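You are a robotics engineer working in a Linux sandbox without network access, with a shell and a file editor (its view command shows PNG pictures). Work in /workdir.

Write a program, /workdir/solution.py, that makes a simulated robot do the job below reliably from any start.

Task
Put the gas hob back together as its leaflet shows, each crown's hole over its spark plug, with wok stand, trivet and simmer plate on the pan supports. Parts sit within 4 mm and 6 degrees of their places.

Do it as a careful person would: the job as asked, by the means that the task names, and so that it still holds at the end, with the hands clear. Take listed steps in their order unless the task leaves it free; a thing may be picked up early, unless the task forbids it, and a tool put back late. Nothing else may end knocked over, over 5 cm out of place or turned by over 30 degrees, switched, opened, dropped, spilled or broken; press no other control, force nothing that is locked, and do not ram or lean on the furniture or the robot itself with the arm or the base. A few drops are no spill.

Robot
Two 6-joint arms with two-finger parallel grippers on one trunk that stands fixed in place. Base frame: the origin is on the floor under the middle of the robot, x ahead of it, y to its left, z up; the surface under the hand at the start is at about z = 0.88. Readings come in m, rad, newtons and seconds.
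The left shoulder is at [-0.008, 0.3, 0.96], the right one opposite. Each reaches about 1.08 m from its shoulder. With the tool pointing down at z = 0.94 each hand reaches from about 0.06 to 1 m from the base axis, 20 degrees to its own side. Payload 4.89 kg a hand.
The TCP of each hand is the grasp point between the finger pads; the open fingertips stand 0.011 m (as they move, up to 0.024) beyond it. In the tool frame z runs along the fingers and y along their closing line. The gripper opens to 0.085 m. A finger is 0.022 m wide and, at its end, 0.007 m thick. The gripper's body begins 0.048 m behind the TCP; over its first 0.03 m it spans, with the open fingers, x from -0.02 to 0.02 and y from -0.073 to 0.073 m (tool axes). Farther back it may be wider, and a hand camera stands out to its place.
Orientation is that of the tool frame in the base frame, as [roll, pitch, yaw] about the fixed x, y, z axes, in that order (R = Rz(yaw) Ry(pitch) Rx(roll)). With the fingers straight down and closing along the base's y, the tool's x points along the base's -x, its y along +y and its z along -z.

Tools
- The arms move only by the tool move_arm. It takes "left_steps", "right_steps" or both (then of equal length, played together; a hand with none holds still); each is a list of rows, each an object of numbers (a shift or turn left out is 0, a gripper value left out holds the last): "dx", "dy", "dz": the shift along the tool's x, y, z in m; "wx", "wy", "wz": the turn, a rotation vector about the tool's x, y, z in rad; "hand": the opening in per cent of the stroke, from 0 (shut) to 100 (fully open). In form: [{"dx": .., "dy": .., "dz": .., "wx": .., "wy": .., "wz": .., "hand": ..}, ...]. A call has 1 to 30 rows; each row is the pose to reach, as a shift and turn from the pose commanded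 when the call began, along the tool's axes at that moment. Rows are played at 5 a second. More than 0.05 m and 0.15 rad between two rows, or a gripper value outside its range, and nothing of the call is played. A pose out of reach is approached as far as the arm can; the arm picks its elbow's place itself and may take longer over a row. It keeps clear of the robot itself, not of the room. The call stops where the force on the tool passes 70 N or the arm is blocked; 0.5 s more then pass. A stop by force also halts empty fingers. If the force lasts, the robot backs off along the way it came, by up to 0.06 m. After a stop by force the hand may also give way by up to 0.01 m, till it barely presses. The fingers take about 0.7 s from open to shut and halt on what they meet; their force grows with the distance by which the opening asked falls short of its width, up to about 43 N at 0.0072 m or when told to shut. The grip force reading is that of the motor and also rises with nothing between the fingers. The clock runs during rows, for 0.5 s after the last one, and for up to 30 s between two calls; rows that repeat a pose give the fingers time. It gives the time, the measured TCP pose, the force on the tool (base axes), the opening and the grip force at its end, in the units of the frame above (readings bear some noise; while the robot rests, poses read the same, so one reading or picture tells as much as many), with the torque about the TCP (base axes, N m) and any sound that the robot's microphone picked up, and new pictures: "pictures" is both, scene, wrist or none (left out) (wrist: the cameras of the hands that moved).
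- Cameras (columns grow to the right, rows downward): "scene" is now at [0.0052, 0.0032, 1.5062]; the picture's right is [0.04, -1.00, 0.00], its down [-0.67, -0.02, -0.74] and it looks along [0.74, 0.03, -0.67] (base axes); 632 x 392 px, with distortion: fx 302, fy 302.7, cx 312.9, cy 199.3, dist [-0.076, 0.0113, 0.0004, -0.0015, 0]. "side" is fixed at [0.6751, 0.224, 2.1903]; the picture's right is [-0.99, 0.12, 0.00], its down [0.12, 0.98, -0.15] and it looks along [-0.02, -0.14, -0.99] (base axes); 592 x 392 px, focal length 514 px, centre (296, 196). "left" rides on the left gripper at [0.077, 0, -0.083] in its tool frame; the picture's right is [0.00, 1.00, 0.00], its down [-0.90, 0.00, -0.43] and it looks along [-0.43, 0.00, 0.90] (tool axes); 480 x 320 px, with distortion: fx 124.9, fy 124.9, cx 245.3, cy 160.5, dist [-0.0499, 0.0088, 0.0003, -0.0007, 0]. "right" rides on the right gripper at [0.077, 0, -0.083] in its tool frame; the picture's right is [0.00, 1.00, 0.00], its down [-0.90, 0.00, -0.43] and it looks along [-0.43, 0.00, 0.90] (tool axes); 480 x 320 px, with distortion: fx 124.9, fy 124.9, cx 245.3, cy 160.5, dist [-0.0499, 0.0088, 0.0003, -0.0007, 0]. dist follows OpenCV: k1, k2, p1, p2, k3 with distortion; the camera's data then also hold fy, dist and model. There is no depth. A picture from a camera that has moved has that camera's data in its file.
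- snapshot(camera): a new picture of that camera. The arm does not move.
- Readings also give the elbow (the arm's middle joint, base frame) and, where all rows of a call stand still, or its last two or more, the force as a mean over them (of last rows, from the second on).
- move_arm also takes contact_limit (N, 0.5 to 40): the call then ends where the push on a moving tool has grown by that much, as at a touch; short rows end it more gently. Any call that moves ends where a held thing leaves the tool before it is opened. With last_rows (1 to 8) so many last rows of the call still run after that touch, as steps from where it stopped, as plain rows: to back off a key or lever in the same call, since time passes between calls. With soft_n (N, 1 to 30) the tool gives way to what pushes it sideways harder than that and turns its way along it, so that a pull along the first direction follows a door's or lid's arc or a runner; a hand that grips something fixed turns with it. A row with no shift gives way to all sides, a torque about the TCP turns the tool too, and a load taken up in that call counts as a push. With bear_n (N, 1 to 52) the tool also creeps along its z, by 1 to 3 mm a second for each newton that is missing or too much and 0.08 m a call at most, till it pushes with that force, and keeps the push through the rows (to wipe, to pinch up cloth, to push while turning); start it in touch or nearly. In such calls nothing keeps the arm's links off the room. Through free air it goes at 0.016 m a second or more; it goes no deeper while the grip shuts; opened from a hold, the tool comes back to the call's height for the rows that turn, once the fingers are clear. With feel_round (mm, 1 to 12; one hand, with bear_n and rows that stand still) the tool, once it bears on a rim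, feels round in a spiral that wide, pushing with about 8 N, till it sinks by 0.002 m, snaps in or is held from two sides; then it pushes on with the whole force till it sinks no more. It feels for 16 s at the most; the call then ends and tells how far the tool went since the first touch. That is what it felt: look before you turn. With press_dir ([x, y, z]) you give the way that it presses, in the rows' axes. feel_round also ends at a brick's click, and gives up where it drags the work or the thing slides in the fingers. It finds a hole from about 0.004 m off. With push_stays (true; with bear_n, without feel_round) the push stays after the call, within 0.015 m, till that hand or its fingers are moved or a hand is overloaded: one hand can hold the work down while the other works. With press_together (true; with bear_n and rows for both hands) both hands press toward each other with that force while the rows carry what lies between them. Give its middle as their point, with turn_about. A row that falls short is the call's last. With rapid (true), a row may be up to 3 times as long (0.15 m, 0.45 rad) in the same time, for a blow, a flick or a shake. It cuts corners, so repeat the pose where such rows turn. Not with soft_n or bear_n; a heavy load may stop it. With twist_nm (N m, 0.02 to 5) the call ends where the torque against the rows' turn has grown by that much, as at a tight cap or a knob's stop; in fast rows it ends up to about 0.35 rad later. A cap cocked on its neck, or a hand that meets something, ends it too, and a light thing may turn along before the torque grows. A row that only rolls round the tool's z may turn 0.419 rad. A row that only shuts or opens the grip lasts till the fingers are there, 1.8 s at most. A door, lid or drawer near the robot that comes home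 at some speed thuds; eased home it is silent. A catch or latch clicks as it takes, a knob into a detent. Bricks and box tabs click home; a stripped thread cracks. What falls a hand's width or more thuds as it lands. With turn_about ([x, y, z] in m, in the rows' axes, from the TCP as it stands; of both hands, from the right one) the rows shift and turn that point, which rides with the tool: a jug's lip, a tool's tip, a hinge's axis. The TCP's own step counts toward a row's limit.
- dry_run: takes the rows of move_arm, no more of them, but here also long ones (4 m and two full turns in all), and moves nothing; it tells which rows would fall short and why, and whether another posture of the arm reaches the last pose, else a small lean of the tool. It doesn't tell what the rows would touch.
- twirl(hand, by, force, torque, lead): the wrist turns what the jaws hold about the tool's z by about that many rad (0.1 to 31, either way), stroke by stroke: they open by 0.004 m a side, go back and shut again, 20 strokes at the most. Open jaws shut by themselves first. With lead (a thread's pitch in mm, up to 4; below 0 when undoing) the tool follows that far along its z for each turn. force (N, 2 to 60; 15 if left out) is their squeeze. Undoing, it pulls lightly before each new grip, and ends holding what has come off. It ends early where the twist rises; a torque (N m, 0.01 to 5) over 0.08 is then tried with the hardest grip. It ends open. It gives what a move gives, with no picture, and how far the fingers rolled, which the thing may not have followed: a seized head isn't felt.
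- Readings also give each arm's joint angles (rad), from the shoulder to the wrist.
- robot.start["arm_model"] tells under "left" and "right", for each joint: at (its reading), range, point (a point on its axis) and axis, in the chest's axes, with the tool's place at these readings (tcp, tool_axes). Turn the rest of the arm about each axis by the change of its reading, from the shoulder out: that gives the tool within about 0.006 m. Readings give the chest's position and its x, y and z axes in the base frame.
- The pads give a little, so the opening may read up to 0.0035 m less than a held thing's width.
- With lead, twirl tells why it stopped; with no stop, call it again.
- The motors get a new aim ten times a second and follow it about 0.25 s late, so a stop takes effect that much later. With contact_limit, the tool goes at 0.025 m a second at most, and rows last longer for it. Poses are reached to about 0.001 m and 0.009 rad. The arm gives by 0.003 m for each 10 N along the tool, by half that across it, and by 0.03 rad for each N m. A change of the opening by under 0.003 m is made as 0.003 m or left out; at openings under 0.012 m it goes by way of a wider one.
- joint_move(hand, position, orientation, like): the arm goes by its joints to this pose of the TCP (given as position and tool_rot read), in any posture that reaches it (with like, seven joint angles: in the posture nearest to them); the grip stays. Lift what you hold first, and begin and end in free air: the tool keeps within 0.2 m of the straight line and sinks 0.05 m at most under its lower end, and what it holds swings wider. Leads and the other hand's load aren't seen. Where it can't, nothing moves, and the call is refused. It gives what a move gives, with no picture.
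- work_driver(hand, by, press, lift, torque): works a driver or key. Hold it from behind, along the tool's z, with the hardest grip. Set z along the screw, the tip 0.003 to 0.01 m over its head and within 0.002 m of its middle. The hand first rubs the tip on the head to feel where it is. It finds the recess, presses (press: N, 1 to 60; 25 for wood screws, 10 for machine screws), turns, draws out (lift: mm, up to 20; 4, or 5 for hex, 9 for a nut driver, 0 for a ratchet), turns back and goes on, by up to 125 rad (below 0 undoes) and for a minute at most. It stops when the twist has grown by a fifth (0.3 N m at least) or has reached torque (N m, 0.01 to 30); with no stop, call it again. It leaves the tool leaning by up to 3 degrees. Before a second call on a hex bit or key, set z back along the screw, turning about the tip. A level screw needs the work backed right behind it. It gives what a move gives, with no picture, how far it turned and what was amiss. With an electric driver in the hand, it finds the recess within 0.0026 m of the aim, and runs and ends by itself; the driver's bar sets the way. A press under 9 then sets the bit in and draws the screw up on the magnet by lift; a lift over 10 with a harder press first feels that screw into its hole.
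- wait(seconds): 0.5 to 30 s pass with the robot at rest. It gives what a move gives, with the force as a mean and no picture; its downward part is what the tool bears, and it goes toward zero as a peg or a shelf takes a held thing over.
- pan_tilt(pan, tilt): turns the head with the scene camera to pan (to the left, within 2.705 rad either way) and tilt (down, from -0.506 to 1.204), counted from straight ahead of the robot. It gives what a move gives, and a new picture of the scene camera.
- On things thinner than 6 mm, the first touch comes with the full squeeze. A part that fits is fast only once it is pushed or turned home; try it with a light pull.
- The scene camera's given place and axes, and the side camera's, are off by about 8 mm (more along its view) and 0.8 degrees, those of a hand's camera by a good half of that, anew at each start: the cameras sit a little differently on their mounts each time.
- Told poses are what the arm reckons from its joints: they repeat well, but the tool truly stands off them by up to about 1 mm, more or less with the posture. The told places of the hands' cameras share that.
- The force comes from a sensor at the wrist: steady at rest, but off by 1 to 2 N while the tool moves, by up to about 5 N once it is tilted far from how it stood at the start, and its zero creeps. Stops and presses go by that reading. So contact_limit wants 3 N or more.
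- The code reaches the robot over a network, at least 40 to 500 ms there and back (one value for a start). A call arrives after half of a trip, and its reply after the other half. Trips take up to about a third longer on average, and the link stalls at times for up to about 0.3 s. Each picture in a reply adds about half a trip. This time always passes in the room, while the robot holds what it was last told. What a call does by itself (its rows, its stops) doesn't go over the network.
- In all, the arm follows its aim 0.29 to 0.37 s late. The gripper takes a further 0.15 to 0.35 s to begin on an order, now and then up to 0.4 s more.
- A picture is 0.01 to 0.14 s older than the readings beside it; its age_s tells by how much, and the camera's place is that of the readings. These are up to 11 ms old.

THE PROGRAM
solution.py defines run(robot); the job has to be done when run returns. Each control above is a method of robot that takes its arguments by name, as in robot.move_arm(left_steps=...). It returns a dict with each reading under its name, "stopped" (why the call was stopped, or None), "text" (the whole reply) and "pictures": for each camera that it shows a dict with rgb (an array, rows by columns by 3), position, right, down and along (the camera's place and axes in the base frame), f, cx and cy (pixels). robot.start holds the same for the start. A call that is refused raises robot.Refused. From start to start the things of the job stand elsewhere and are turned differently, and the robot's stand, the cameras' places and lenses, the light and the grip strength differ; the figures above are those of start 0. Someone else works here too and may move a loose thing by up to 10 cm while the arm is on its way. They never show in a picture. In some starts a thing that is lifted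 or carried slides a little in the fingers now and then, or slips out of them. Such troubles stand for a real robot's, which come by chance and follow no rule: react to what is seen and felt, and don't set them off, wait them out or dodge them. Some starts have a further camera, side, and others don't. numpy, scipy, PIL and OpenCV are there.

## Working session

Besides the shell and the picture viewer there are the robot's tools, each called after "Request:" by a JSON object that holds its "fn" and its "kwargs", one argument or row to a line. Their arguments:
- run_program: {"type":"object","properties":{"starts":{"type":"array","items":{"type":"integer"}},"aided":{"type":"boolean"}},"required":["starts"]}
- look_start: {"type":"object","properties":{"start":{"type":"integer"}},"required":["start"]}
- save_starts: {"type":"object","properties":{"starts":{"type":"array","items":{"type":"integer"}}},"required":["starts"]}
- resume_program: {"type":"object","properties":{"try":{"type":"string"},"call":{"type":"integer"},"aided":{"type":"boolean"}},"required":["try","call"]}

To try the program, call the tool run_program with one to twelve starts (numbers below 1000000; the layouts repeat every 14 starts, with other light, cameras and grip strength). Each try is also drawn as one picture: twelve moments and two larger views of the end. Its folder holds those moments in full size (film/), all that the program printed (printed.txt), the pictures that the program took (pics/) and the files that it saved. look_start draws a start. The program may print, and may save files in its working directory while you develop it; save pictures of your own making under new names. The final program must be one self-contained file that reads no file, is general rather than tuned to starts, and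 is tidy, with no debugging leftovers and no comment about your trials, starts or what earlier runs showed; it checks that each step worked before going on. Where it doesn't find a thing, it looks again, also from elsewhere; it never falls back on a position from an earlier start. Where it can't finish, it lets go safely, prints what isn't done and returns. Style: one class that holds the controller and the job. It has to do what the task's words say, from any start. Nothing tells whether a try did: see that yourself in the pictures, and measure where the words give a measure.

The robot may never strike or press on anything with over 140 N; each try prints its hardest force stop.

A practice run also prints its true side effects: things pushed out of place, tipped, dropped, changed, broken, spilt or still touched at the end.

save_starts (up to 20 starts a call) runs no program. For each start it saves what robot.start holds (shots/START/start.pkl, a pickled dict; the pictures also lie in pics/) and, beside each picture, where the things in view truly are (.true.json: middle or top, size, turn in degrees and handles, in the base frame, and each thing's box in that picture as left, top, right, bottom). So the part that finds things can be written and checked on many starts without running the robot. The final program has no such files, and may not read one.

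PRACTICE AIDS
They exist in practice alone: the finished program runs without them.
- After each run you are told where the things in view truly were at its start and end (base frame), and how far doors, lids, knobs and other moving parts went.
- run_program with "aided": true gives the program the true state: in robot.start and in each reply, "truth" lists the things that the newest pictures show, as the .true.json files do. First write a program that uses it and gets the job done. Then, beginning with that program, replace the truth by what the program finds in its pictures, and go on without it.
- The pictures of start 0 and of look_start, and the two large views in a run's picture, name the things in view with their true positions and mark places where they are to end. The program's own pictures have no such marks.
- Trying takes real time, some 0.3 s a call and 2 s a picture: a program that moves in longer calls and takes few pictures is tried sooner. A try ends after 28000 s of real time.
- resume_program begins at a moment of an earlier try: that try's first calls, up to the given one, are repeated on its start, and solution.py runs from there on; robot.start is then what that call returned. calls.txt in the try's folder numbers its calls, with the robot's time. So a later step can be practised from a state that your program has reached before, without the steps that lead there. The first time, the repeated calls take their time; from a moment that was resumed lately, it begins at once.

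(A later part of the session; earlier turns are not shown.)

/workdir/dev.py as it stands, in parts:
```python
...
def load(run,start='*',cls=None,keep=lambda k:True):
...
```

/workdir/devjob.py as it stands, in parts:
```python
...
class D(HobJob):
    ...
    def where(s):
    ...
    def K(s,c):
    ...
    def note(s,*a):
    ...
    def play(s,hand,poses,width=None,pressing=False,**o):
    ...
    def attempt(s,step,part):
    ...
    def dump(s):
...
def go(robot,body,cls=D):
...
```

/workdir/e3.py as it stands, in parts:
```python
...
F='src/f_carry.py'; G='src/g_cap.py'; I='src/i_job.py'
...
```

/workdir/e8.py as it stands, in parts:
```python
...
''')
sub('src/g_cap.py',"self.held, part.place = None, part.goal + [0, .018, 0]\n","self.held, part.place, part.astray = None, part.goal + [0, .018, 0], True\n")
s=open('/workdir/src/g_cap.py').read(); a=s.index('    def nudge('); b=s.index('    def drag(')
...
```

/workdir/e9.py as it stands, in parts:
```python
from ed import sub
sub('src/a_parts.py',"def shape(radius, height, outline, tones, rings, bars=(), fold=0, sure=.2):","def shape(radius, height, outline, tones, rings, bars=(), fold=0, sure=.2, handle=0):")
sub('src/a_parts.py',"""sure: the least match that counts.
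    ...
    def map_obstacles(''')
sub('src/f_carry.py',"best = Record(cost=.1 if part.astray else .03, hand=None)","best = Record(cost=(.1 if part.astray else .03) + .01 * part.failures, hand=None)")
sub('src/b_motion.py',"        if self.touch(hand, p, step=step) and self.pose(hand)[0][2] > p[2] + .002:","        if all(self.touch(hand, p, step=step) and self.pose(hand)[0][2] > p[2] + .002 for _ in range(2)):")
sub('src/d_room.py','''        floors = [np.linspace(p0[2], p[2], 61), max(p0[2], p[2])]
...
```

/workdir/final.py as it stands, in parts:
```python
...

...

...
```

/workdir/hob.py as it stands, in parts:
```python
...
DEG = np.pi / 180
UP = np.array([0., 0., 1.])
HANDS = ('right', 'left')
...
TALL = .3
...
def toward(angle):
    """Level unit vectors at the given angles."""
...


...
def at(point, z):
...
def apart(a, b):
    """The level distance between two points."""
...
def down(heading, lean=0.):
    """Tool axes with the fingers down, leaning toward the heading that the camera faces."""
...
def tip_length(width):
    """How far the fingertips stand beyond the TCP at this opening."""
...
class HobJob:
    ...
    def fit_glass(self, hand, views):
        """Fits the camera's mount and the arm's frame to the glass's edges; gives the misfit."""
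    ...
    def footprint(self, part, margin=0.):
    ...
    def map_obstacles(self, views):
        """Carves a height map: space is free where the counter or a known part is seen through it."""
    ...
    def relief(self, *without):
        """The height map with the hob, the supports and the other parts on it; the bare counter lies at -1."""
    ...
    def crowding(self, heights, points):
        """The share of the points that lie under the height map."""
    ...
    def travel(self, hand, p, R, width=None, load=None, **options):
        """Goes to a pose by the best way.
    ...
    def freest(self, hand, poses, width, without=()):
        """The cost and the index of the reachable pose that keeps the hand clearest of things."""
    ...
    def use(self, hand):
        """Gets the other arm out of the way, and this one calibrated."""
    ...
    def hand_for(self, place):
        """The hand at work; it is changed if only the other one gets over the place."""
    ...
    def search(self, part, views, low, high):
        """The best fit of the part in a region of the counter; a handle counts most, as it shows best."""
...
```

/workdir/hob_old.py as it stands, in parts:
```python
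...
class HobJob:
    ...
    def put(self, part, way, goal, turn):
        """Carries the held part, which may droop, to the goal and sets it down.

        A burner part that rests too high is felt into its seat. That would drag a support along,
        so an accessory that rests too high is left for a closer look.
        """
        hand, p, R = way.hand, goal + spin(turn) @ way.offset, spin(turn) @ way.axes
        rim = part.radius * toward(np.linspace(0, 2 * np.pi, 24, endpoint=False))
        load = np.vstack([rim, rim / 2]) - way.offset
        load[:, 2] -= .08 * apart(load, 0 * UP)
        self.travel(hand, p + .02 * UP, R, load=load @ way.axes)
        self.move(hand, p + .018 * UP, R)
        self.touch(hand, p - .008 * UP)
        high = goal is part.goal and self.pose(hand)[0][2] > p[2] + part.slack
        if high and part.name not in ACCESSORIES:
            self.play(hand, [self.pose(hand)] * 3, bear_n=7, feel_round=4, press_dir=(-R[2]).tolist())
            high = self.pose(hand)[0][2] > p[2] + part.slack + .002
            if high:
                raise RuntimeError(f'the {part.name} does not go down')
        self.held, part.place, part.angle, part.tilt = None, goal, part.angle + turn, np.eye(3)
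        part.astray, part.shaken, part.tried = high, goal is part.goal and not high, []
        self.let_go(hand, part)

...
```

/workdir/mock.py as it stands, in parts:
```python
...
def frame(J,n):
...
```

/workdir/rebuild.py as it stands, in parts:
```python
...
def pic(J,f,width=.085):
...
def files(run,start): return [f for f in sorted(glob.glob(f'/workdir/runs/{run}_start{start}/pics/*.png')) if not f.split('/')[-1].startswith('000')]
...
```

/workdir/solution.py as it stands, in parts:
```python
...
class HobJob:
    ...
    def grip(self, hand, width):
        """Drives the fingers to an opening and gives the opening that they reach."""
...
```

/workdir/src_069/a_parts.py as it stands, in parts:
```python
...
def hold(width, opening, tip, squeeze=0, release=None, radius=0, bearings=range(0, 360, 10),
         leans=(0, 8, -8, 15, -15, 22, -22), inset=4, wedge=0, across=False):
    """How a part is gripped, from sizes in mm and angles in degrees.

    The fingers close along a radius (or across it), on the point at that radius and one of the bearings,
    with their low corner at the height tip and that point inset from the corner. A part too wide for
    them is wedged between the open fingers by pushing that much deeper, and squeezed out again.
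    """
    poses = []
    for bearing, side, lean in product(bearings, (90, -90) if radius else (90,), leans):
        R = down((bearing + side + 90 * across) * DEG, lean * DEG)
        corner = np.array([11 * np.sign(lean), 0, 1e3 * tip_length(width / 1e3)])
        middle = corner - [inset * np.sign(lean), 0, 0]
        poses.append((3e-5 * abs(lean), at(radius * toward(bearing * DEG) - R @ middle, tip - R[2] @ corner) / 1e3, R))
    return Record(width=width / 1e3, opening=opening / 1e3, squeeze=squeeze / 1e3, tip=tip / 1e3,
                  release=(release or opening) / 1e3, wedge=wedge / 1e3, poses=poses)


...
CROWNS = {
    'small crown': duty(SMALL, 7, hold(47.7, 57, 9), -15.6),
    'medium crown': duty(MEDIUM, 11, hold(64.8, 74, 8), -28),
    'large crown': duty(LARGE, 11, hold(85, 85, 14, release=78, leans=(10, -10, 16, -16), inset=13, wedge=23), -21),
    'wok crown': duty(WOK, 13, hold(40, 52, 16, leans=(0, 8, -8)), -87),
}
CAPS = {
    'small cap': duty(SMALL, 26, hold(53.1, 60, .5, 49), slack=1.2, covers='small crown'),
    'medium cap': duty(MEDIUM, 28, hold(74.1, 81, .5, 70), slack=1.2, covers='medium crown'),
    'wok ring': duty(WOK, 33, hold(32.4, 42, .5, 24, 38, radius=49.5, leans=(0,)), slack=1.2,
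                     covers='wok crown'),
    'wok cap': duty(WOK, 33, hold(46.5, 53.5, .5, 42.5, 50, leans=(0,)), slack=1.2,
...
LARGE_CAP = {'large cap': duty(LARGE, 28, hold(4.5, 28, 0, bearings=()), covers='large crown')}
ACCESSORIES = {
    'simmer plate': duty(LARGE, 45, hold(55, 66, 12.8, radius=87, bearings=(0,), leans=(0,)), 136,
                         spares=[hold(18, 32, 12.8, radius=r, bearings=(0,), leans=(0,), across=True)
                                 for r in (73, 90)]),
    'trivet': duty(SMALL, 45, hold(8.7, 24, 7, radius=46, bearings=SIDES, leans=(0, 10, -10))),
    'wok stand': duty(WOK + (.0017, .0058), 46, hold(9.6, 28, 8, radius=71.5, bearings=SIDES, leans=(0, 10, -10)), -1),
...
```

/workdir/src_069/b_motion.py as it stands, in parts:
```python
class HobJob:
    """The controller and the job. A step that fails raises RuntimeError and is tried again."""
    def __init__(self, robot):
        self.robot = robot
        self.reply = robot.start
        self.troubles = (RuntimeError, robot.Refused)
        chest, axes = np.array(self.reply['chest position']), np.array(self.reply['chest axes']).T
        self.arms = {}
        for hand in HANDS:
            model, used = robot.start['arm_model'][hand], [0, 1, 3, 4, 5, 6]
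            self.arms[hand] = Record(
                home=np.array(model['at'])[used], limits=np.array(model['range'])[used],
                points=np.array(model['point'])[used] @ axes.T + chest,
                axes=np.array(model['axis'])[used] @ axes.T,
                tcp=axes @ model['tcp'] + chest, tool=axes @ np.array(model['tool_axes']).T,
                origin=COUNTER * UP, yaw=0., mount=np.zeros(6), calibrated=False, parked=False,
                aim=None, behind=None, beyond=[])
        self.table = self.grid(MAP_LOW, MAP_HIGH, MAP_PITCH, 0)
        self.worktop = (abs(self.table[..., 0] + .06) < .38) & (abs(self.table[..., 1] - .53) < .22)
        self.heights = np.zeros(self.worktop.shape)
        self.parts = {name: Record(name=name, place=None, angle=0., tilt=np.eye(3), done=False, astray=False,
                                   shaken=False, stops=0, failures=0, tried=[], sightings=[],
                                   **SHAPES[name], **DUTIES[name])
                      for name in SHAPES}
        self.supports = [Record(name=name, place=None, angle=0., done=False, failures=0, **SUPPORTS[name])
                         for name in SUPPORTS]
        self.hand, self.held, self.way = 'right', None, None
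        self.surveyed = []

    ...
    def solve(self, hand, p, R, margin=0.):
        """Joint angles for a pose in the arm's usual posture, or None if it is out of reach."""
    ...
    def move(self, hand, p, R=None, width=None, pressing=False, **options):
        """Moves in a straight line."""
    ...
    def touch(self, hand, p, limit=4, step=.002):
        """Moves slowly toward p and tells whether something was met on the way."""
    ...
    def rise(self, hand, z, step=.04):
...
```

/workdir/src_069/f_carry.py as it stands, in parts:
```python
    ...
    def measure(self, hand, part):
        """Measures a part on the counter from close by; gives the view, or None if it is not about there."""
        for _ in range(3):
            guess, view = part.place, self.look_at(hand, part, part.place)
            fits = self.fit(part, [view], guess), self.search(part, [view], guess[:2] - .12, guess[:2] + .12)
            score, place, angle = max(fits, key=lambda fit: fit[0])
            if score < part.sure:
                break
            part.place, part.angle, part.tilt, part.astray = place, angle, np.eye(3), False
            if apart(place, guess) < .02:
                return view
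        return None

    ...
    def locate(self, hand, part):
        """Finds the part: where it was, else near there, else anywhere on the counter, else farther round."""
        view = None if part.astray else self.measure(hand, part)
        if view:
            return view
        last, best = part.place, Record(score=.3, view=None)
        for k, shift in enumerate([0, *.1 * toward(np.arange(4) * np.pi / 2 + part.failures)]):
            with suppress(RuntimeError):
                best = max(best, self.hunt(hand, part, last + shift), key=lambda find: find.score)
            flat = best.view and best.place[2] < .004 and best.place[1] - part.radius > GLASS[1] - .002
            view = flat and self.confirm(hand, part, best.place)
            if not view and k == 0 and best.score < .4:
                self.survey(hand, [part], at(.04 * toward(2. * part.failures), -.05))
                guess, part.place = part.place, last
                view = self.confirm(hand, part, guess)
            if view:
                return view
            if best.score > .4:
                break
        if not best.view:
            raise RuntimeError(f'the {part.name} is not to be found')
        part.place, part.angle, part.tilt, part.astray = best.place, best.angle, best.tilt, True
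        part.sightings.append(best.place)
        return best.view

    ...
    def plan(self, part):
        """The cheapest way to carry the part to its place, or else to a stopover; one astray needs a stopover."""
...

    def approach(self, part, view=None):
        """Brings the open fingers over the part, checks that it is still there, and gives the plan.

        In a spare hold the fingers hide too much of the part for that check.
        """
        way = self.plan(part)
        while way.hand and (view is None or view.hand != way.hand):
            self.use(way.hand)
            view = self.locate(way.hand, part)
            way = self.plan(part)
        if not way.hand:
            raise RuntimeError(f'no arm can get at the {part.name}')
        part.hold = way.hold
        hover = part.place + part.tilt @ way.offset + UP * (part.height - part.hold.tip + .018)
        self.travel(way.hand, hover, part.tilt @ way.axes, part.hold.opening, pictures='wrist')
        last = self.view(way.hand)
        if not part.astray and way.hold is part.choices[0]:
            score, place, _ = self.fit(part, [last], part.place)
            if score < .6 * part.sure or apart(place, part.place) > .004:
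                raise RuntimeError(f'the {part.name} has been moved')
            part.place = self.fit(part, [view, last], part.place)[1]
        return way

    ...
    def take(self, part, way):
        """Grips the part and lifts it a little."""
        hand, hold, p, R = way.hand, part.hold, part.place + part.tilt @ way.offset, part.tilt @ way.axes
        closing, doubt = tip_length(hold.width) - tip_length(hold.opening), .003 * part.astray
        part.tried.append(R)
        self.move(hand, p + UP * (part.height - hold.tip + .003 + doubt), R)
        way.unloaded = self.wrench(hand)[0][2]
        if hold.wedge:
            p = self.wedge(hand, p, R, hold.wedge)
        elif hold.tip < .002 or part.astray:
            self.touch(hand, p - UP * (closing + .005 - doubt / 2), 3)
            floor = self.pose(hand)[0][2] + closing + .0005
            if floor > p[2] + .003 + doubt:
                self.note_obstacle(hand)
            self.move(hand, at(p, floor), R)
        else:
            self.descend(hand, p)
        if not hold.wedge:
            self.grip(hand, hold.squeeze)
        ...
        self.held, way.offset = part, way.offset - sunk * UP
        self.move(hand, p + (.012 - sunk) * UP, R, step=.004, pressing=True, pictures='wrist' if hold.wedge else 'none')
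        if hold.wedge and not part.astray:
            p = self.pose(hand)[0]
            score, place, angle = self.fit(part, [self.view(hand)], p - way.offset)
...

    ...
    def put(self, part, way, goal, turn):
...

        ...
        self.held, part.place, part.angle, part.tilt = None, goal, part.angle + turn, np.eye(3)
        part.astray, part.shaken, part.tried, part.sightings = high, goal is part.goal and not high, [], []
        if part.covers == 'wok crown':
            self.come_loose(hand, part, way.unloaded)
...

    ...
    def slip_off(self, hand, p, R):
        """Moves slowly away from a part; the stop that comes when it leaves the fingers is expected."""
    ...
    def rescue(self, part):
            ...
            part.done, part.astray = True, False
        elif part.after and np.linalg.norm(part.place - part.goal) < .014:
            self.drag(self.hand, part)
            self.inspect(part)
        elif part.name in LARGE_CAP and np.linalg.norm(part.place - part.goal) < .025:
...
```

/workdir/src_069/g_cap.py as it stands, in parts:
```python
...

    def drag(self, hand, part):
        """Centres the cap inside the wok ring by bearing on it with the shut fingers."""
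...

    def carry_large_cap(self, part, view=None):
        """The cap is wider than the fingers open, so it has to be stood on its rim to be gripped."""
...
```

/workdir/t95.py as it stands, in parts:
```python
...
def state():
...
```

View /workdir/sheet.png

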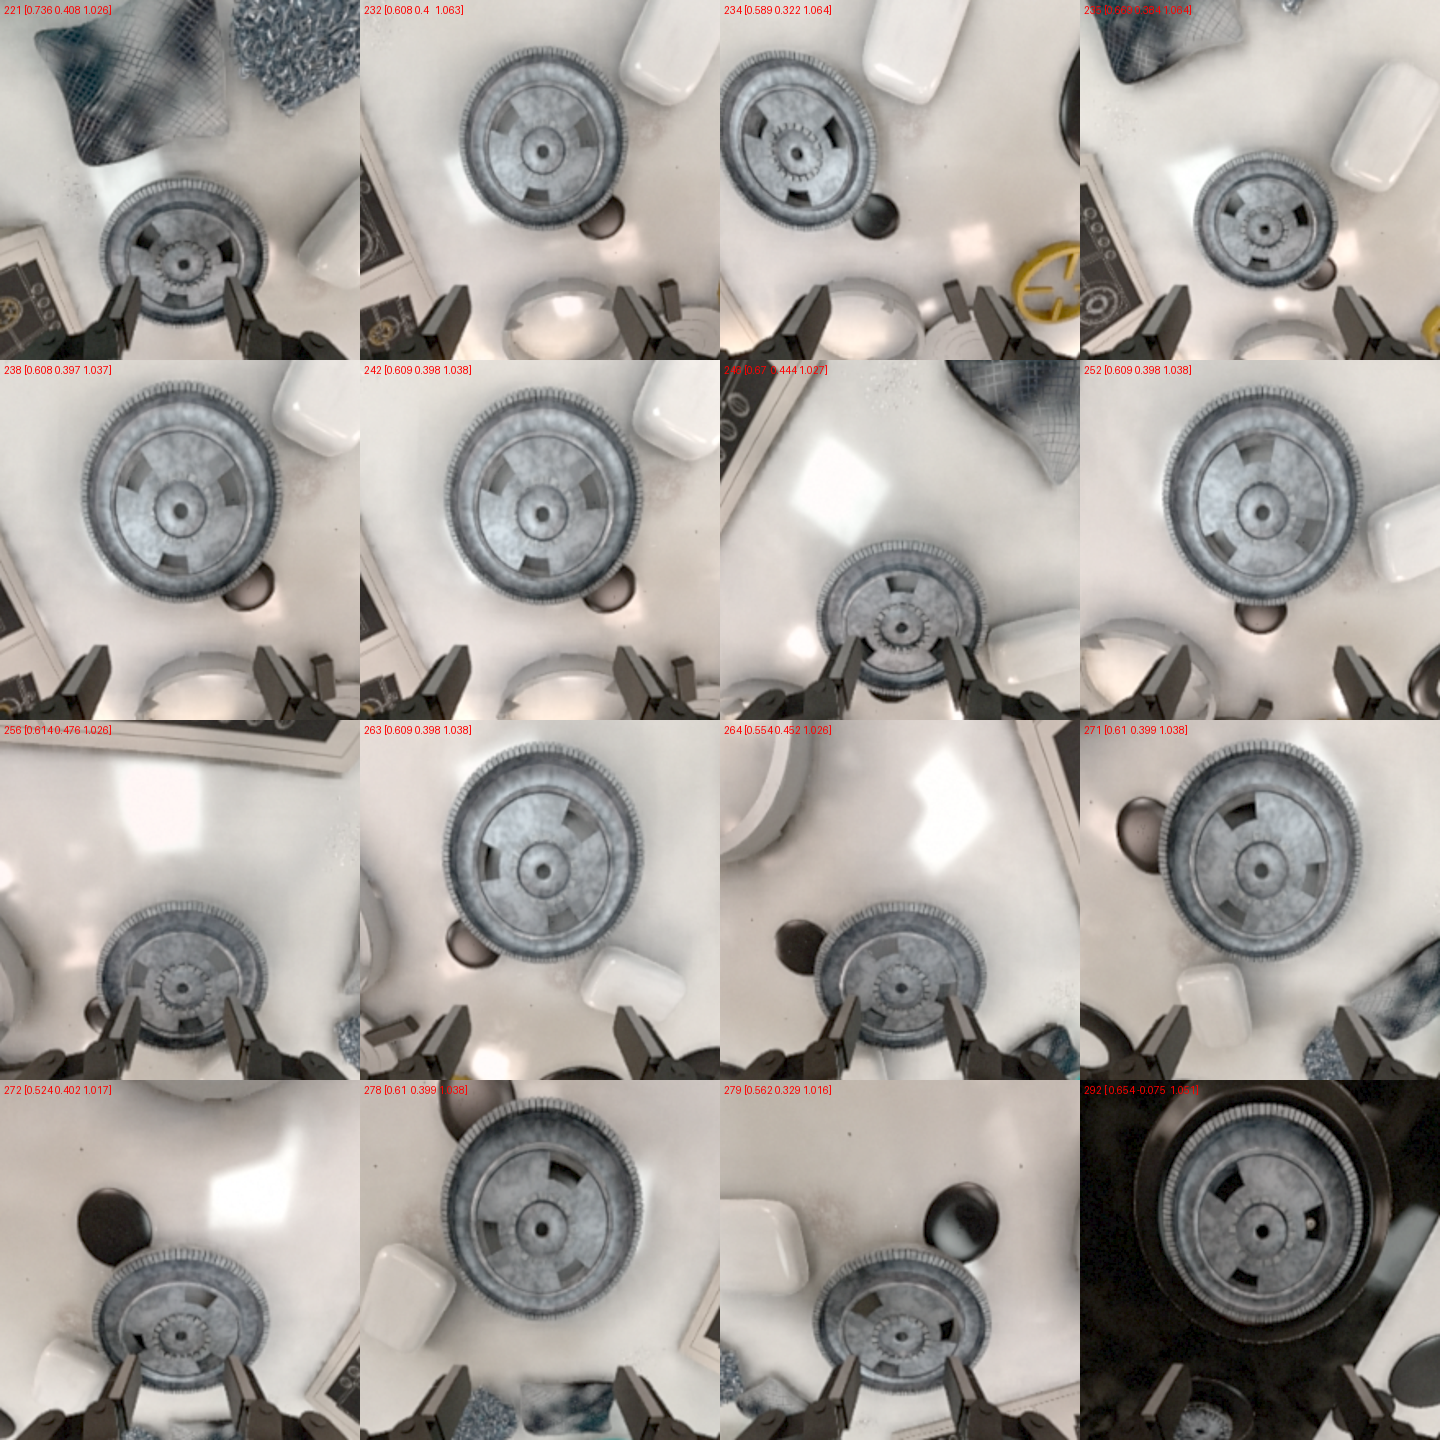

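```bash
cd /workdir && cat ed.py && python - <<'EOF'
import re
def sub(f,a,b):
    s=open('src/'+f).read(); assert s.count(a)==1,(f,a,s.count(a)); open('src/'+f,'w').write(s.replace(a,b))
sub('a_parts.py',"release=(release or opening) / 1e3, wedge=wedge / 1e3, poses=poses)","release=(release or opening) / 1e3, radius=radius / 1e3, wedge=wedge / 1e3, poses=poses)")
sub('b_motion.py',"shaken=False, stops=0, failures=0, tried=[], sightings=[],","shaken=False, stops=0, failures=0, tried=[], lost=None, sightings=[],")
sub('f_carry.py',"""            part.place, part.angle, part.tilt, part.astray = place, angle, np.eye(3), False
""","""            part.place, part.angle, part.tilt, part.astray, part.sightings = place, angle, np.eye(3), False, []
""")
sub('f_carry.py','''        """Finds the part: where it was, else near there, else anywhere on the counter, else farther round."""
''','''        """Finds the part: where it was, else near there, else anywhere on the counter, else farther round.

        As a sighting that led to nothing may have been false, the search starts again where the part was lost.
        """
''')
sub('f_carry.py',"""        last, best = part.place, Record(score=.3, view=None)
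""","""        last = part.lost = part.lost if part.sightings else part.place
        best = Record(score=.3, view=None)
""")
sub('f_carry.py',"""        closing, doubt = tip_length(hold.width) - tip_length(hold.opening), .003 * part.astray
""","""        closing, doubt = tip_length(hold.width) - tip_length(hold.opening), .003 * bool(part.astray or part.tried)
""")
sub('f_carry.py',"elif hold.tip < .002 or part.astray:","elif hold.tip < .002 or doubt:")
sub('f_carry.py',"""pictures='wrist' if hold.wedge else 'none')
""","""pictures='wrist' if hold.wedge else 'none')
        part.sightings = []
""")
sub('f_carry.py',"""        part.astray, part.shaken, part.tried, part.sightings = high, goal is part.goal and not high, [], []
""","""        part.astray, part.shaken, part.tried = high, goal is part.goal and not high, []
""")
sub('f_carry.py',"""        if not way.hand:
            raise RuntimeError(f'no arm can get at the {part.name}')
""","""        if not way.hand:
            if part.failures > 1 and not part.astray:
                self.draw_out(part)
            raise RuntimeError(f'no arm can grip the {part.name} where it lay')
""")
sub('f_carry.py',"""        elif part.after and np.linalg.norm(part.place - part.goal) < .014:
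            self.drag(self.hand, part)
""","""        elif part.after and np.linalg.norm((part.place - part.goal) * [1, 1, 3]) < .045:
            self.drag(part, part.goal)
""")
s=open('src/g_cap.py').read()
a=s.index("    def drag("); b=s.index("    def carry_large_cap")
open('src/g_cap.py','w').write(s[:a]+s[b:])
sub('f_carry.py',"""    def approach(self, part, view=None):
""",'''    def pressing_pose(self, part, end, leans):
        """The cost, the hand and the pose in which the shut fingers best bear on the part, to slide it to the end."""
        lead = min(part.hold.radius, part.radius - .012) * toward(np.arctan2(*(end - part.place)[1::-1]))
        poses = [(part.place + lead + part.height * UP - R @ [.011 * np.sign(lean), 0, tip_length(0)], R)
                 for lean in leans for R in (down(a * DEG, lean * DEG) for a in range(-180, 180, 30))]
        choices = [(*self.freest(hand, poses, 0, [part.name]), hand) for hand in HANDS]
        cost, k, hand = min(choices, key=lambda choice: choice[0] + .002 * (choice[2] != self.hand))
        return cost, hand, k is not None and poses[k]

    def drag(self, part, end, leans=(0,)):
        """Slides the part to a place by bearing on it with the shut fingers."""
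        cost, hand, pose = self.pressing_pose(part, end, leans)
        self.note('drag', hand, cost * 1e3, part.place * 1e3, end * 1e3, pose and pose[1][:, 2])
        if cost > .15:
            raise RuntimeError(f'no arm can get at the {part.name}')
        (p, R), shift = pose, at(end - part.place, 0)
        self.use(hand)
        self.travel(hand, p + .012 * UP, R, 0)
        self.touch(hand, p - (.006 + part.height / 2) * UP, 3)
        self.move(hand, self.pose(hand)[0] + shift, R, step=max(apart(shift, UP) / 25, .001),
                  bear_n=4, press_dir=(-R[2]).tolist())
        part.place = part.place + shift
        self.rise(hand, .09, .02)

    def opening(self, part):
        """A place near the part to which it can slide, with room round it and toward the middle of the counter."""
        heights, rim = self.relief(part.name), toward(np.linspace(0, 2 * np.pi, 60))
        ends = [part.place + run * u for run in (.04, .07) for u in rim[::3]]
        costs = [4 * self.crowding(heights, np.linspace(part.place, end, 8)[:, None] + part.radius * rim)
                 + self.crowding(heights, end + (part.radius + .03) * rim) + 3 * apart(end, [-.1, .45, 0])
                 for end in ends]
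        return ends[np.argmin(costs)]

    def draw_out(self, part):
        """Slides a part into the open that lies too far off or too hemmed in to be gripped."""
        self.locate(self.hand_for(part.place), part)
        if not part.astray and not self.plan(part).hand:
            self.drag(part, self.opening(part), (0, 20, -20, -40))

    def approach(self, part, view=None):
''')
EOF
python build.py && cat > t96.py <<'EOF'
from t95 import *
import time
def state2():
    J=HobJob(mock.Bot(1047)); mock.frame(J,11); F=files('069',1047); V=[pic(J,f) for f in F[:13]]
    J.fit_glass('left',V[:7]); J.hand='left'
    for a in J.arms.values(): a.calibrated=True
    for P in J.parts.values(): P.place,P.angle=J.search(P,V[7:],(-.45,.3),(.28,.8))[1:]
    J.map_obstacles(V); return J
if __name__=='__main__':
  rng=np.random.default_rng(int(sys.argv[2]))
  J=state()[0] if sys.argv[1]=='9' else state2()
  n=bad=0; t0=time.time()
  for name in (*CROWNS,*CAPS,*ACCESSORIES):
    P=J.parts[name]; home=P.place
    # earlier stages are done
    stage=[k for k in CROWNS if name not in CROWNS]+[k for k in (*CAPS,*LARGE_CAP) if name in ACCESSORIES]
    for k in stage: Q=J.parts[k]; Q.place,Q.done=Q.goal,True
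    if name in ACCESSORIES:
        for S in J.supports: S.place,S.done=S.goal,True
    H=J.relief(name); H2=np.where((H>=TALL)&(J.table[...,0]>.26)&(J.table[...,0]<.33)&(J.table[...,1]>.43)&(J.table[...,1]<.6),-1,H)
    for a in np.arange(0,360,30)+rng.uniform(0,30):
        P.place=home+rng.uniform(.05,.1)*toward(a*DEG); P.failures=2
        if J.crowding(H2,P.place+(P.radius+.004)*toward(np.linspace(0,6.28,60)))>.02 or P.place[0]<-.42: continue
        n+=1; p0=P.place; log=[]
        for k in range(3):
            w=J.plan(P)
            if w.hand: break
            end=J.opening(P); c,h,pose=J.pressing_pose(P,end,(0,20,-20,-40))
            sw=J.crowding(H2,np.linspace(P.place,end,8)[:,None]+P.radius*toward(np.linspace(0,6.28,60)))
            log.append(f"-> {np.round(end[:2]*1e3)} c{c:.3f} {h} lean{pose and np.degrees(np.arccos(-pose[1][2,2])):.0f} swept{sw:.2f} endreach{pose and J.solve(h,pose[0]+end-P.place,pose[1]) is not None}"); P.failures+=1
            if c>.15: break
            P.place=end
        if log: print(name,np.round(p0[:2]*1e3),*log,'PLAN' if w.hand else 'FAIL',flush=True); bad+=1
    P.place=home; P.failures=0
  print(n,bad,time.time()-t0)
EOF
(timeout 500 python t96.py 9 0 > m1.txt 2>&1 &  timeout 500 python t96.py 11 0 > m2.txt 2>&1; wait); cat m1.txt; echo; cat m2.txt
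```

```text
def sub(f,a,b,n=1):
    f='/workdir/'+f; s=open(f).read(); assert s.count(a)>=1,(f,a); open(f,'w').write(s.replace(a,b) if n==0 else s.replace(a,b,n))
medium crown [277. 490.] -> [208. 486.] c0.273 right lean40 swept0.01 endreachTrue FAIL
37 1 39.942086696624756

medium crown [267. 493.] -> [199. 511.] c0.137 left lean40 swept0.00 endreachTrue PLAN
26 1 43.92977452278137
```

```bash
cd /workdir && python - <<'EOF'
from ed import sub
sub('src/f_carry.py',"""        if not part.astray and not self.plan(part).hand:
            self.drag(""","""        if not part.astray and not self.plan(part).hand:
            self.heights[self.footprint(part)] = 0
            self.drag(""")
EOF
python build.py && cat > t97.py <<'EOF'
from t96 import *
for J in (state()[0],state2()):
    P=J.parts['medium crown']; H0=J.heights.copy()
    for xy in ((244,466),(260,450),(277,490),(290,488),(270,540),(250,520),(230,455),(215,440)):
        J.heights=H0.copy(); P.place=at(np.array(xy)/1e3,0); P.failures=2; w=J.plan(P); J.heights[J.footprint(P)]=0
        end=J.opening(P); c,h,pose=J.pressing_pose(P,end,(0,20,-20,-40)); P.place=end; P.failures=3
        print(xy,w.hand,np.round(end[:2]*1e3),f'{c:.3f}',h,pose and np.round(pose[1][:,2],2),J.plan(P).hand)
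J,V,F=state(); a=J.arms['right']
pickle.dump(dict(cal=(a.mount,a.origin,a.yaw),heights=J.heights,parts={k:(p.place,p.angle) for k,p in J.parts.items()}),open('state1059.pkl','wb'))
J=state2(); a=J.arms['left']
pickle.dump(dict(cal=(a.mount,a.origin,a.yaw),heights=J.heights,parts={k:(p.place,p.angle) for k,p in J.parts.items()}),open('state1047.pkl','wb'))
EOF
python t97.py
```

```text
(244, 466) None [186. 505.] 0.009 right [ 0.56 -0.32 -0.77] right
(260, 450) None [202. 489.] 0.039 right [ 0.56 -0.32 -0.77] right
(277, 490) None [209. 508.] 0.020 right [ 0.64  0.   -0.77] right
(290, 488) None [222. 506.] 0.029 right [ 0.64  0.   -0.77] right
(270, 540) None [202. 558.] 0.010 right [ 0.64  0.   -0.77] right
(250, 520) right [180. 516.] 0.001 right [ 0.34  0.   -0.94] right
(230, 455) None [172. 494.] 0.011 right [ 0.56 -0.32 -0.77] right
(215, 440) right [191. 506.] 0.002 right [ 0.32 -0.56 -0.77] right
(244, 466) None [186. 505.] 0.009 left [ 0.56 -0.32 -0.77] left
(260, 450) None [202. 489.] 0.037 left [ 0.56 -0.32 -0.77] left
(277, 490) None [209. 508.] 0.027 left [ 0.56 -0.32 -0.77] left
(290, 488) None [222. 506.] 0.060 left [ 0.56 -0.32 -0.77] left
(270, 540) None [200. 536.] 0.015 left [ 0.34  0.   -0.94] left
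(250, 520) left [180. 516.] 0.001 left [ 0.34  0.   -0.94] left
(230, 455) None [172. 494.] 0.006 left [ 0.32 -0.56 -0.77] left
(215, 440) left [172. 495.] 0.004 left [ 0.32 -0.56 -0.77] left
```

```bash
cd /workdir && python - <<'EOF'
from ed import sub
sub('src/f_carry.py',"        if cost > .15:\n            raise RuntimeError(f'no arm can get at","        if cost > .08:\n            raise RuntimeError(f'no arm can get at")
EOF
python build.py && cat > dragjob.py <<'EOF'
"harness: 1059 = medium crown by the wall; 1047 = wok cap on the ring's edge"
from devjob import *
import mock
def restore(J,start,h):
    J.K([0,0,0]); mock.frame(J,J.n); J.hand=h
    S=pickle.load(open(f'/workdir/state{start}.pkl','rb')); a=J.arms[h]; a.mount,a.origin,a.yaw=S['cal']; a.calibrated=True; J.heights=S['heights']
    for k,(p,an) in S['parts'].items(): Q=J.parts[k]; Q.place,Q.angle=p,an
    for k in HANDS: J.arms[k].aim=J.pose(k)
def body(J):
    J.K([0,0,0])
    if J.n==9:
        restore(J,1059,'right'); P=J.parts['medium crown']; P.failures=1; J.rise('right',.1)
        while not P.done: J.attempt(J.rescue if P.astray else J.carry,P)
        for name,lean,shift in (('small cap',-40,(.04,.03)),('small crown',-40,(-.03,0)),('wok crown',20,(-.02,-.03)),('wok ring',-20,(-.02,.02)),('trivet',0,(0,-.03)),('wok stand',-20,(.03,.01)),('simmer plate',20,(-.0,.02))):
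            def step(Q):
                J.locate('right',Q); J.drag(Q,Q.place+[*shift,0],(lean,)); J.note('after',Q.place*1e3)
            J.attempt(step,J.parts[name])
    else:
        restore(J,1047,'left')
        for k in (*CROWNS,'wok ring'): Q=J.parts[k]; Q.place,Q.done=Q.goal,True
        P=J.parts['wok cap']; P.place,P.astray,P.failures=np.array([-.098,.182,.005]),True,1; J.rise('left',.1)
        for step,thing in iter(J.next_step,None):
            if not thing.name.startswith('wok'): break
            J.attempt(step,thing)
        # shove it off to other places, and fetch it back
        for off in ((.0,-.011),(.025,0),(-.02,.028),(.03,-.028)):
            if not P.done: break
            def shove(Q):
                Q.hold=Q.choices[0]; R=down(0); h='left'; p=Q.goal+Q.hold.poses[0][1]; a=np.arctan2(off[1],off[0]); R=down(a)
                J.travel(h,p+.02*UP,R,Q.hold.release); J.touch(h,p-.001*UP,3); J.grip(h,Q.hold.squeeze); q=J.pose(h)[0]
                J.move(h,q+.014*UP,R,step=.004); J.move(h,q+[*off,.014],R,step=.005); J.slip_off(h,q+[*off,.014],R); J.play(h,[J.pose(h)]*4,.06); J.rise(h,.1)
                Q.done,Q.astray,Q.place,Q.failures=False,True,Q.goal+[*off,0],0
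            J.attempt(shove,P)
            for step,thing in iter(J.next_step,None):
                if not thing.name.startswith('wok') or P.failures>4: break
                J.attempt(step,thing)
class T(D):
    def tr(s,name,hand=None): return ' | '.join(D.tr(s,k) for k in((name,'wok ring','wok crown') if name=='wok cap' else (name,)))
def run(robot): go(robot,body,T)
EOF
printf "import sys; sys.path.insert(0,'/workdir')\nfrom dragjob import run\n" > solution.py
```

```text
(no output)
```

Request:
{"fn": "resume_program", "kwargs": {
  "try": "069_start1059",
  "call": 33,
  "aided": true
}}

```text
start 1059: the program ran to its end; ended at 362 s after 82 calls; force stops 0; side effects: none; picture: runs/070_start1059/film.png
truly, at the start (base frame, m): medium burner crown middle [0.898, -0.476, 0.889], turned 47.0 degrees; medium burner cap middle [0.705, -0.51, 0.882], turned -135.0 degrees; wok burner crown middle [0.849, -0.167, 0.891], turned -136.0 degrees; wok centre cap middle [0.764, -0.09, 0.882], turned 25.0 degrees; wok burner ring middle [0.592, -0.348, 0.883], turned -135.0 degrees; large burner crown middle [0.809, -0.392, 0.889], turned 158.0 degrees; large burner cap middle [0.689, -0.425, 0.882], turned -135.0 degrees; small burner crown middle [0.658, -0.219, 0.89], turned -43.0 degrees; small burner cap middle [0.769, -0.488, 0.882], turned -135.0 degrees; left pan support middle [0.709, -0.821, 1.077], turned -134.0 degrees; right pan support middle [0.51, -1.019, 1.078], turned -135.0 degrees; wok stand middle [0.622, 0.031, 0.901], turned -136.0 degrees; brass trivet middle [0.518, -0.21, 0.888], turned -139.0 degrees; simmer plate middle [0.519, -0.093, 0.89], turned 108.0 degrees; medium burner knob middle [0.278, -0.547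, 0.896], turned to 0.0 degrees (shut 0.0, open 270.0); wok burner knob middle [0.236, -0.589, 0.896], turned to 0.0 degrees (shut 0.0, open 270.0)
truly, at the end (base frame, m): medium burner crown middle [0.614, -0.67, 0.9], turned -73.0 degrees; medium burner cap middle [0.705, -0.51, 0.882], turned -135.0 degrees; wok burner crown middle [0.814, -0.174, 0.891], turned -136.0 degrees; wok centre cap middle [0.764, -0.09, 0.882], turned 25.0 degrees; wok burner ring middle [0.592, -0.329, 0.883], turned -135.0 degrees; large burner crown middle [0.809, -0.392, 0.889], turned 158.0 degrees; large burner cap middle [0.689, -0.425, 0.882], turned -135.0 degrees; small burner crown middle [0.637, -0.198, 0.89], turned -44.0 degrees; small burner cap middle [0.817, -0.496, 0.882], turned -135.0 degrees; left pan support middle [0.709, -0.821, 1.077], turned -134.0 degrees; right pan support middle [0.51, -1.019, 1.078], turned -135.0 degrees; wok stand middle [0.649, 0.018, 0.901], turned -136.0 degrees; brass trivet middle [0.498, -0.23, 0.888], turned -139.0 degrees; simmer plate middle [0.528, -0.083, 0.89], turned 107.0 degrees; soap bar middle [0.745, -0.259, 0.893], turned -81.0 degrees; hob leaflet middle [0.942, 0.121, 1.014], turned -55.0 degrees
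truly, parts that move: medium burner knob turns from 0 (shut) to 270 (open) degrees: 0 at the start, 0 to 0 on the way, 0 at the end; wok burner knob turns from 0 (shut) to 270 (open) degrees: 0 at the start, 0 to 0 on the way, 0 at the end; top pan unit pan drawer slides from 0 (shut) to 475 (open) mm: 0 at the start, 0 to 0 on the way, 0 at the end
Setback with the medium crown at 139 s: no arm can grip the medium crown where it lay
Setback with the medium crown at 172 s: no arm can grip the medium crown where it lay
```

```bash
cd /workdir && ls runs | tail -3 && cat solution.py && cut -c1-170 runs/070_start1059/log.txt | grep -E "##|drag" | head -80
```

```text
069_start1059
069_start1062
070_start1059
import sys; sys.path.insert(0,'/workdir')
from dragjob import run
121 ## CARRY medium crown (191.0 488.2 0.0) | (244.5 466.8 9.0) y89 t0
139 ## TROUBLE no arm can grip the medium crown where it lay | (244.5 466.8 9.0) y89 t0
144 ## real 27.82 7.01 | (244.5 466.8 9.0) y89 t0
144 ## CARRY medium crown (243.3 466.5 0.0) | (244.5 466.8 9.0) y89 t0
151 ## drag right 8.73 (243.0 466.3 0.0) (184.7 505.0 0.0) (0.6 -0.3 -0.8) | (244.5 466.8 9.0) y89 t0
156 r drag/travel/rise (174.9 533.9 164.7) dz0.3 w84.8 F(0 0 -0) (244.5 466.8 9.0) y89 t0 
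160 r draw_out/drag/travel (236.4 469.0 208.2) dz0.2 w0.0 F(0 2 -0) (244.5 466.8 9.0) y89 t0 
161 r draw_out/drag/travel (237.0 470.3 55.2) dz-0.5 w0.0 F(1 2 0) (244.5 466.8 9.0) y89 t0 
164 r draw_out/drag/touch (237.2 470.4 41.8) dz13.1 w0.0 F(0 2 0) (244.5 466.8 9.0) y89 t0 TOUCH
170 r approach/draw_out/drag (178.8 508.7 42.3) dz0.5 w0.0 F(2 1 3) (186.5 505.0 9.0) y90 t0 
172 r draw_out/drag/rise (178.4 508.7 87.0) dz-3.0 w0.0 F(1 1 0) (186.5 505.0 9.0) y90 t0 
172 ## TROUBLE no arm can grip the medium crown where it lay | (186.5 505.0 9.0) y90 t0
176 ## real 66.20 12.85 | (186.5 505.0 9.0) y90 t0
176 ## CARRY medium crown (184.7 505.0 0.0) | (186.5 505.0 9.0) y90 t0
195 ## take right cost 0.20 lean 0.00 seen (185.4 505.1 0.0) 89.43 to (125.8 150.5 11.0) -117.43 | (186.5 505.0 9.0) y90 t0
224 ## check medium crown 0.44 (0.5 0.5) 360.07 | (127.8 150.7 20.0) y-28 t0
224 ## real 125.16 19.31 | (127.8 150.7 20.0) y-28 t0
224 ## CARRY small cap (108.1 388.5 0.0) | (108.7 389.0 2.0) y-90 t0
229 ## drag right 0.01 (107.1 389.0 0.0) (147.1 419.0 0.0) (0.6 0.0 -0.8) | (108.7 389.0 2.0) y-90 t0
232 r drag/travel/rise (30.6 387.9 119.0) dz0.2 w85.2 F(0 -0 -0) (108.7 389.0 2.0) y-90 t0 
234 r drag/travel (100.4 389.5 77.5) dz-0.1 w0.0 F(0 2 -1) (108.7 389.0 2.0) y-90 t0 
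235 r drag/travel (99.4 388.5 42.4) dz-0.3 w0.0 F(0 1 -0) (108.7 389.0 2.0) y-90 t0 
238 r drag/touch (100.2 389.1 30.0) dz7.8 w0.0 F(0 1 0) (108.7 389.0 2.0) y-90 t0 TOUCH
244 r drag (140.1 418.6 29.7) dz-0.3 w0.0 F(-2 0 5) (148.3 417.3 2.0) y-90 t0 
246 r drag/rise (141.0 418.9 87.6) dz-2.4 w0.0 F(-0 1 -1) (148.3 417.3 2.0) y-90 t0 
246 ## after (147.1 419.0 0.0) | (148.3 417.3 2.0) y-90 t0
246 ## real 154.64 21.80 | (148.3 417.3 2.0) y-90 t0
246 ## CARRY small crown (-160.5 499.5 0.0) | (-160.0 500.7 10.0) y2 t0
253 ## drag right 0.01 (-161.0 500.5 0.0) (-191.0 500.5 0.0) (0.6 0.3 -0.8) | (-160.0 500.7 10.0) y2 t0
256 r drag/travel/rise (-227.3 460.7 64.7) dz-0.7 w84.8 F(1 -1 -0) (-160.0 500.7 10.0) y2 t0 
258 r drag/travel (-166.9 497.2 58.8) dz1.1 w0.0 F(-0 0 -1) (-160.0 500.7 10.0) y2 t0 
260 r drag/touch (-166.9 497.3 44.3) dz14.6 w0.0 F(-0 1 0) (-160.0 500.7 10.0) y2 t0 TOUCH
267 r drag (-197.1 496.9 44.2) dz-0.1 w0.0 F(1 1 3) (-189.0 500.0 10.0) y1 t2 
268 r drag/rise (-197.3 496.7 88.3) dz-1.7 w0.0 F(-0 1 -1) (-189.7 500.7 10.0) y1 t0 
268 ## after (-191.0 500.5 0.0) | (-189.7 500.7 10.0) y1 t0
268 ## real 179.14 24.43 | (-189.7 500.7 10.0) y1 t0
268 ## CARRY wok crown (-62.2 672.5 0.0) | (-61.7 672.6 11.0) y-91 t0
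272 ## drag right 0.29 (-62.7 672.3 0.0) (-82.7 642.3 0.0) (-0.2 0.3 -0.9) | (-61.7 672.6 11.0) y-91 t0
277 r drag/travel (-63.7 673.8 60.1) dz-0.6 w0.0 F(-0 -1 -1) (-61.7 672.6 11.0) y-91 t0 
280 r drag/touch (-63.6 674.0 48.4) dz16.7 w0.0 F(-1 -2 2) (-61.7 672.6 11.0) y-91 t0 TOUCH
286 r drag (-83.2 644.2 48.3) dz-0.1 w0.0 F(1 1 4) (-81.5 642.9 11.0) y-91 t0 
287 r drag/rise (-83.7 643.8 87.4) dz-2.6 w0.0 F(0 -1 -1) (-81.5 642.9 11.0) y-91 t0 
287 ## after (-82.7 642.3 0.0) | (-81.5 642.9 11.0) y-91 t0
287 ## real 204.96 27.14 | (-81.5 642.9 11.0) y-91 t0
287 ## CARRY wok ring (-115.5 362.0 0.0) | (-115.5 362.8 3.0) y-90 t0
291 ## drag right 0.02 (-115.7 362.3 0.0) (-135.7 382.3 0.0) (0.2 -0.3 -0.9) | (-115.5 362.8 3.0) y-90 t0
294 r drag/travel (-149.9 396.0 45.1) dz0.4 w0.0 F(0 0 0) (-115.5 362.8 3.0) y-90 t0 
297 r drag/touch (-149.3 395.4 32.0) dz8.3 w0.0 F(0 0 1) (-115.5 362.8 3.0) y-90 t0 TOUCH
303 r drag (-170.3 415.5 32.0) dz0.0 w0.0 F(1 -1 3) (-128.9 376.3 3.0) y-90 t0 
305 r drag/rise (-170.2 415.5 88.7) dz-1.3 w0.0 F(0 1 -0) (-128.9 376.3 3.0) y-90 t0 
305 ## after (-135.7 382.3 0.0) | (-128.9 376.3 3.0) y-90 t0
305 ## real 226.50 29.73 | (-128.9 376.3 3.0) y-90 t0
305 ## CARRY trivet (-266.7 410.3 0.0) | (-265.4 408.1 8.0) y-94 t0
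309 ## drag right 0.04 (-266.4 408.6 0.0) (-266.4 378.6 0.0) (0.0 0.0 -1.0) | (-265.4 408.1 8.0) y-94 t0
311 r drag/travel/rise (-304.6 477.3 65.4) dz-0.0 w84.8 F(-1 -1 -0) (-265.4 408.1 8.0) y-94 t0 
314 r drag/travel (-267.1 369.9 65.0) dz-0.4 w0.0 F(-0 0 -0) (-265.4 408.1 8.0) y-94 t0 
315 r drag/travel (-266.4 370.1 52.9) dz0.5 w0.0 F(-0 -0 0) (-265.4 408.1 8.0) y-94 t0 
317 r drag/touch (-266.2 370.2 39.9) dz13.5 w0.0 F(-0 0 0) (-265.4 408.1 8.0) y-94 t0 TOUCH
323 r drag (-265.8 340.9 39.9) dz0.0 w0.0 F(1 1 3) (-265.4 379.8 8.0) y-94 t0 
325 r drag/rise (-266.3 340.5 88.9) dz-1.1 w0.0 F(-0 -1 -0) (-265.4 379.8 8.0) y-94 t0 
325 ## after (-266.4 378.6 0.0) | (-265.4 379.8 8.0) y-94 t0
325 ## real 249.99 32.04 | (-265.4 379.8 8.0) y-94 t0
325 ## CARRY wok stand (-362.9 651.5 0.0) | (-362.2 652.1 21.0) y-91 t0
329 ## drag right 0.01 (-363.1 652.0 0.0) (-333.1 662.0 0.0) (0.3 -0.2 -0.9) | (-362.2 652.1 21.0) y-91 t0
333 r drag/travel (-299.6 671.8 80.3) dz-0.4 w0.0 F(0 0 0) (-362.2 652.1 21.0) y-91 t0 
337 r drag/touch (-300.8 671.4 49.5) dz7.8 w0.0 F(0 0 1) (-362.2 652.1 21.0) y-91 t0 TOUCH
343 r drag (-271.9 681.1 49.7) dz0.2 w0.0 F(-3 -0 4) (-334.0 662.0 21.0) y-91 t0 
345 r drag/rise (-269.9 681.5 87.6) dz-2.4 w0.0 F(0 1 -0) (-334.0 662.0 21.0) y-91 t0 
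345 ## after (-333.1 662.0 0.0) | (-334.0 662.0 21.0) y-91 t0
345 ## real 274.35 34.86 | (-334.0 662.0 21.0) y-91 t0
345 ## CARRY simmer plate (-359.5 487.0 0.0) | (-347.4 491.5 10.0) y153 t0
348 ## drag right 0.04 (-360.0 487.8 0.0) (-360.0 507.8 0.0) (-0.3 0.2 -0.9) | (-347.4 491.5 10.0) y153 t0
352 r drag/travel (-361.6 547.2 79.1) dz0.1 w0.0 F(-1 -1 -0) (-347.4 491.5 10.0) y153 t0 
353 r drag/travel (-361.4 546.9 50.6) dz-0.1 w0.0 F(-0 -1 0) (-347.4 491.5 10.0) y153 t0 
356 r drag/touch (-362.0 547.0 38.3) dz11.6 w0.0 F(-0 -1 0) (-347.4 491.5 10.0) y153 t0 TOUCH
361 r drag (-362.0 566.9 37.9) dz-0.4 w0.0 F(-0 -1 2) (-348.1 505.0 10.0) y152 t0 
362 r drag/rise (-362.1 566.5 89.1) dz-0.9 w0.0 F(-0 -1 -0) (-348.1 505.0 10.0) y152 t0 
362 ## after (-360.0 507.8 0.0) | (-348.1 505.0 10.0) y152 t0
362 ## real 295.49 37.53 | (-348.1 505.0 10.0) y152 t0
362 ## real 295.50 37.53 | (-348.1 505.0 10.0) y152 t0
```

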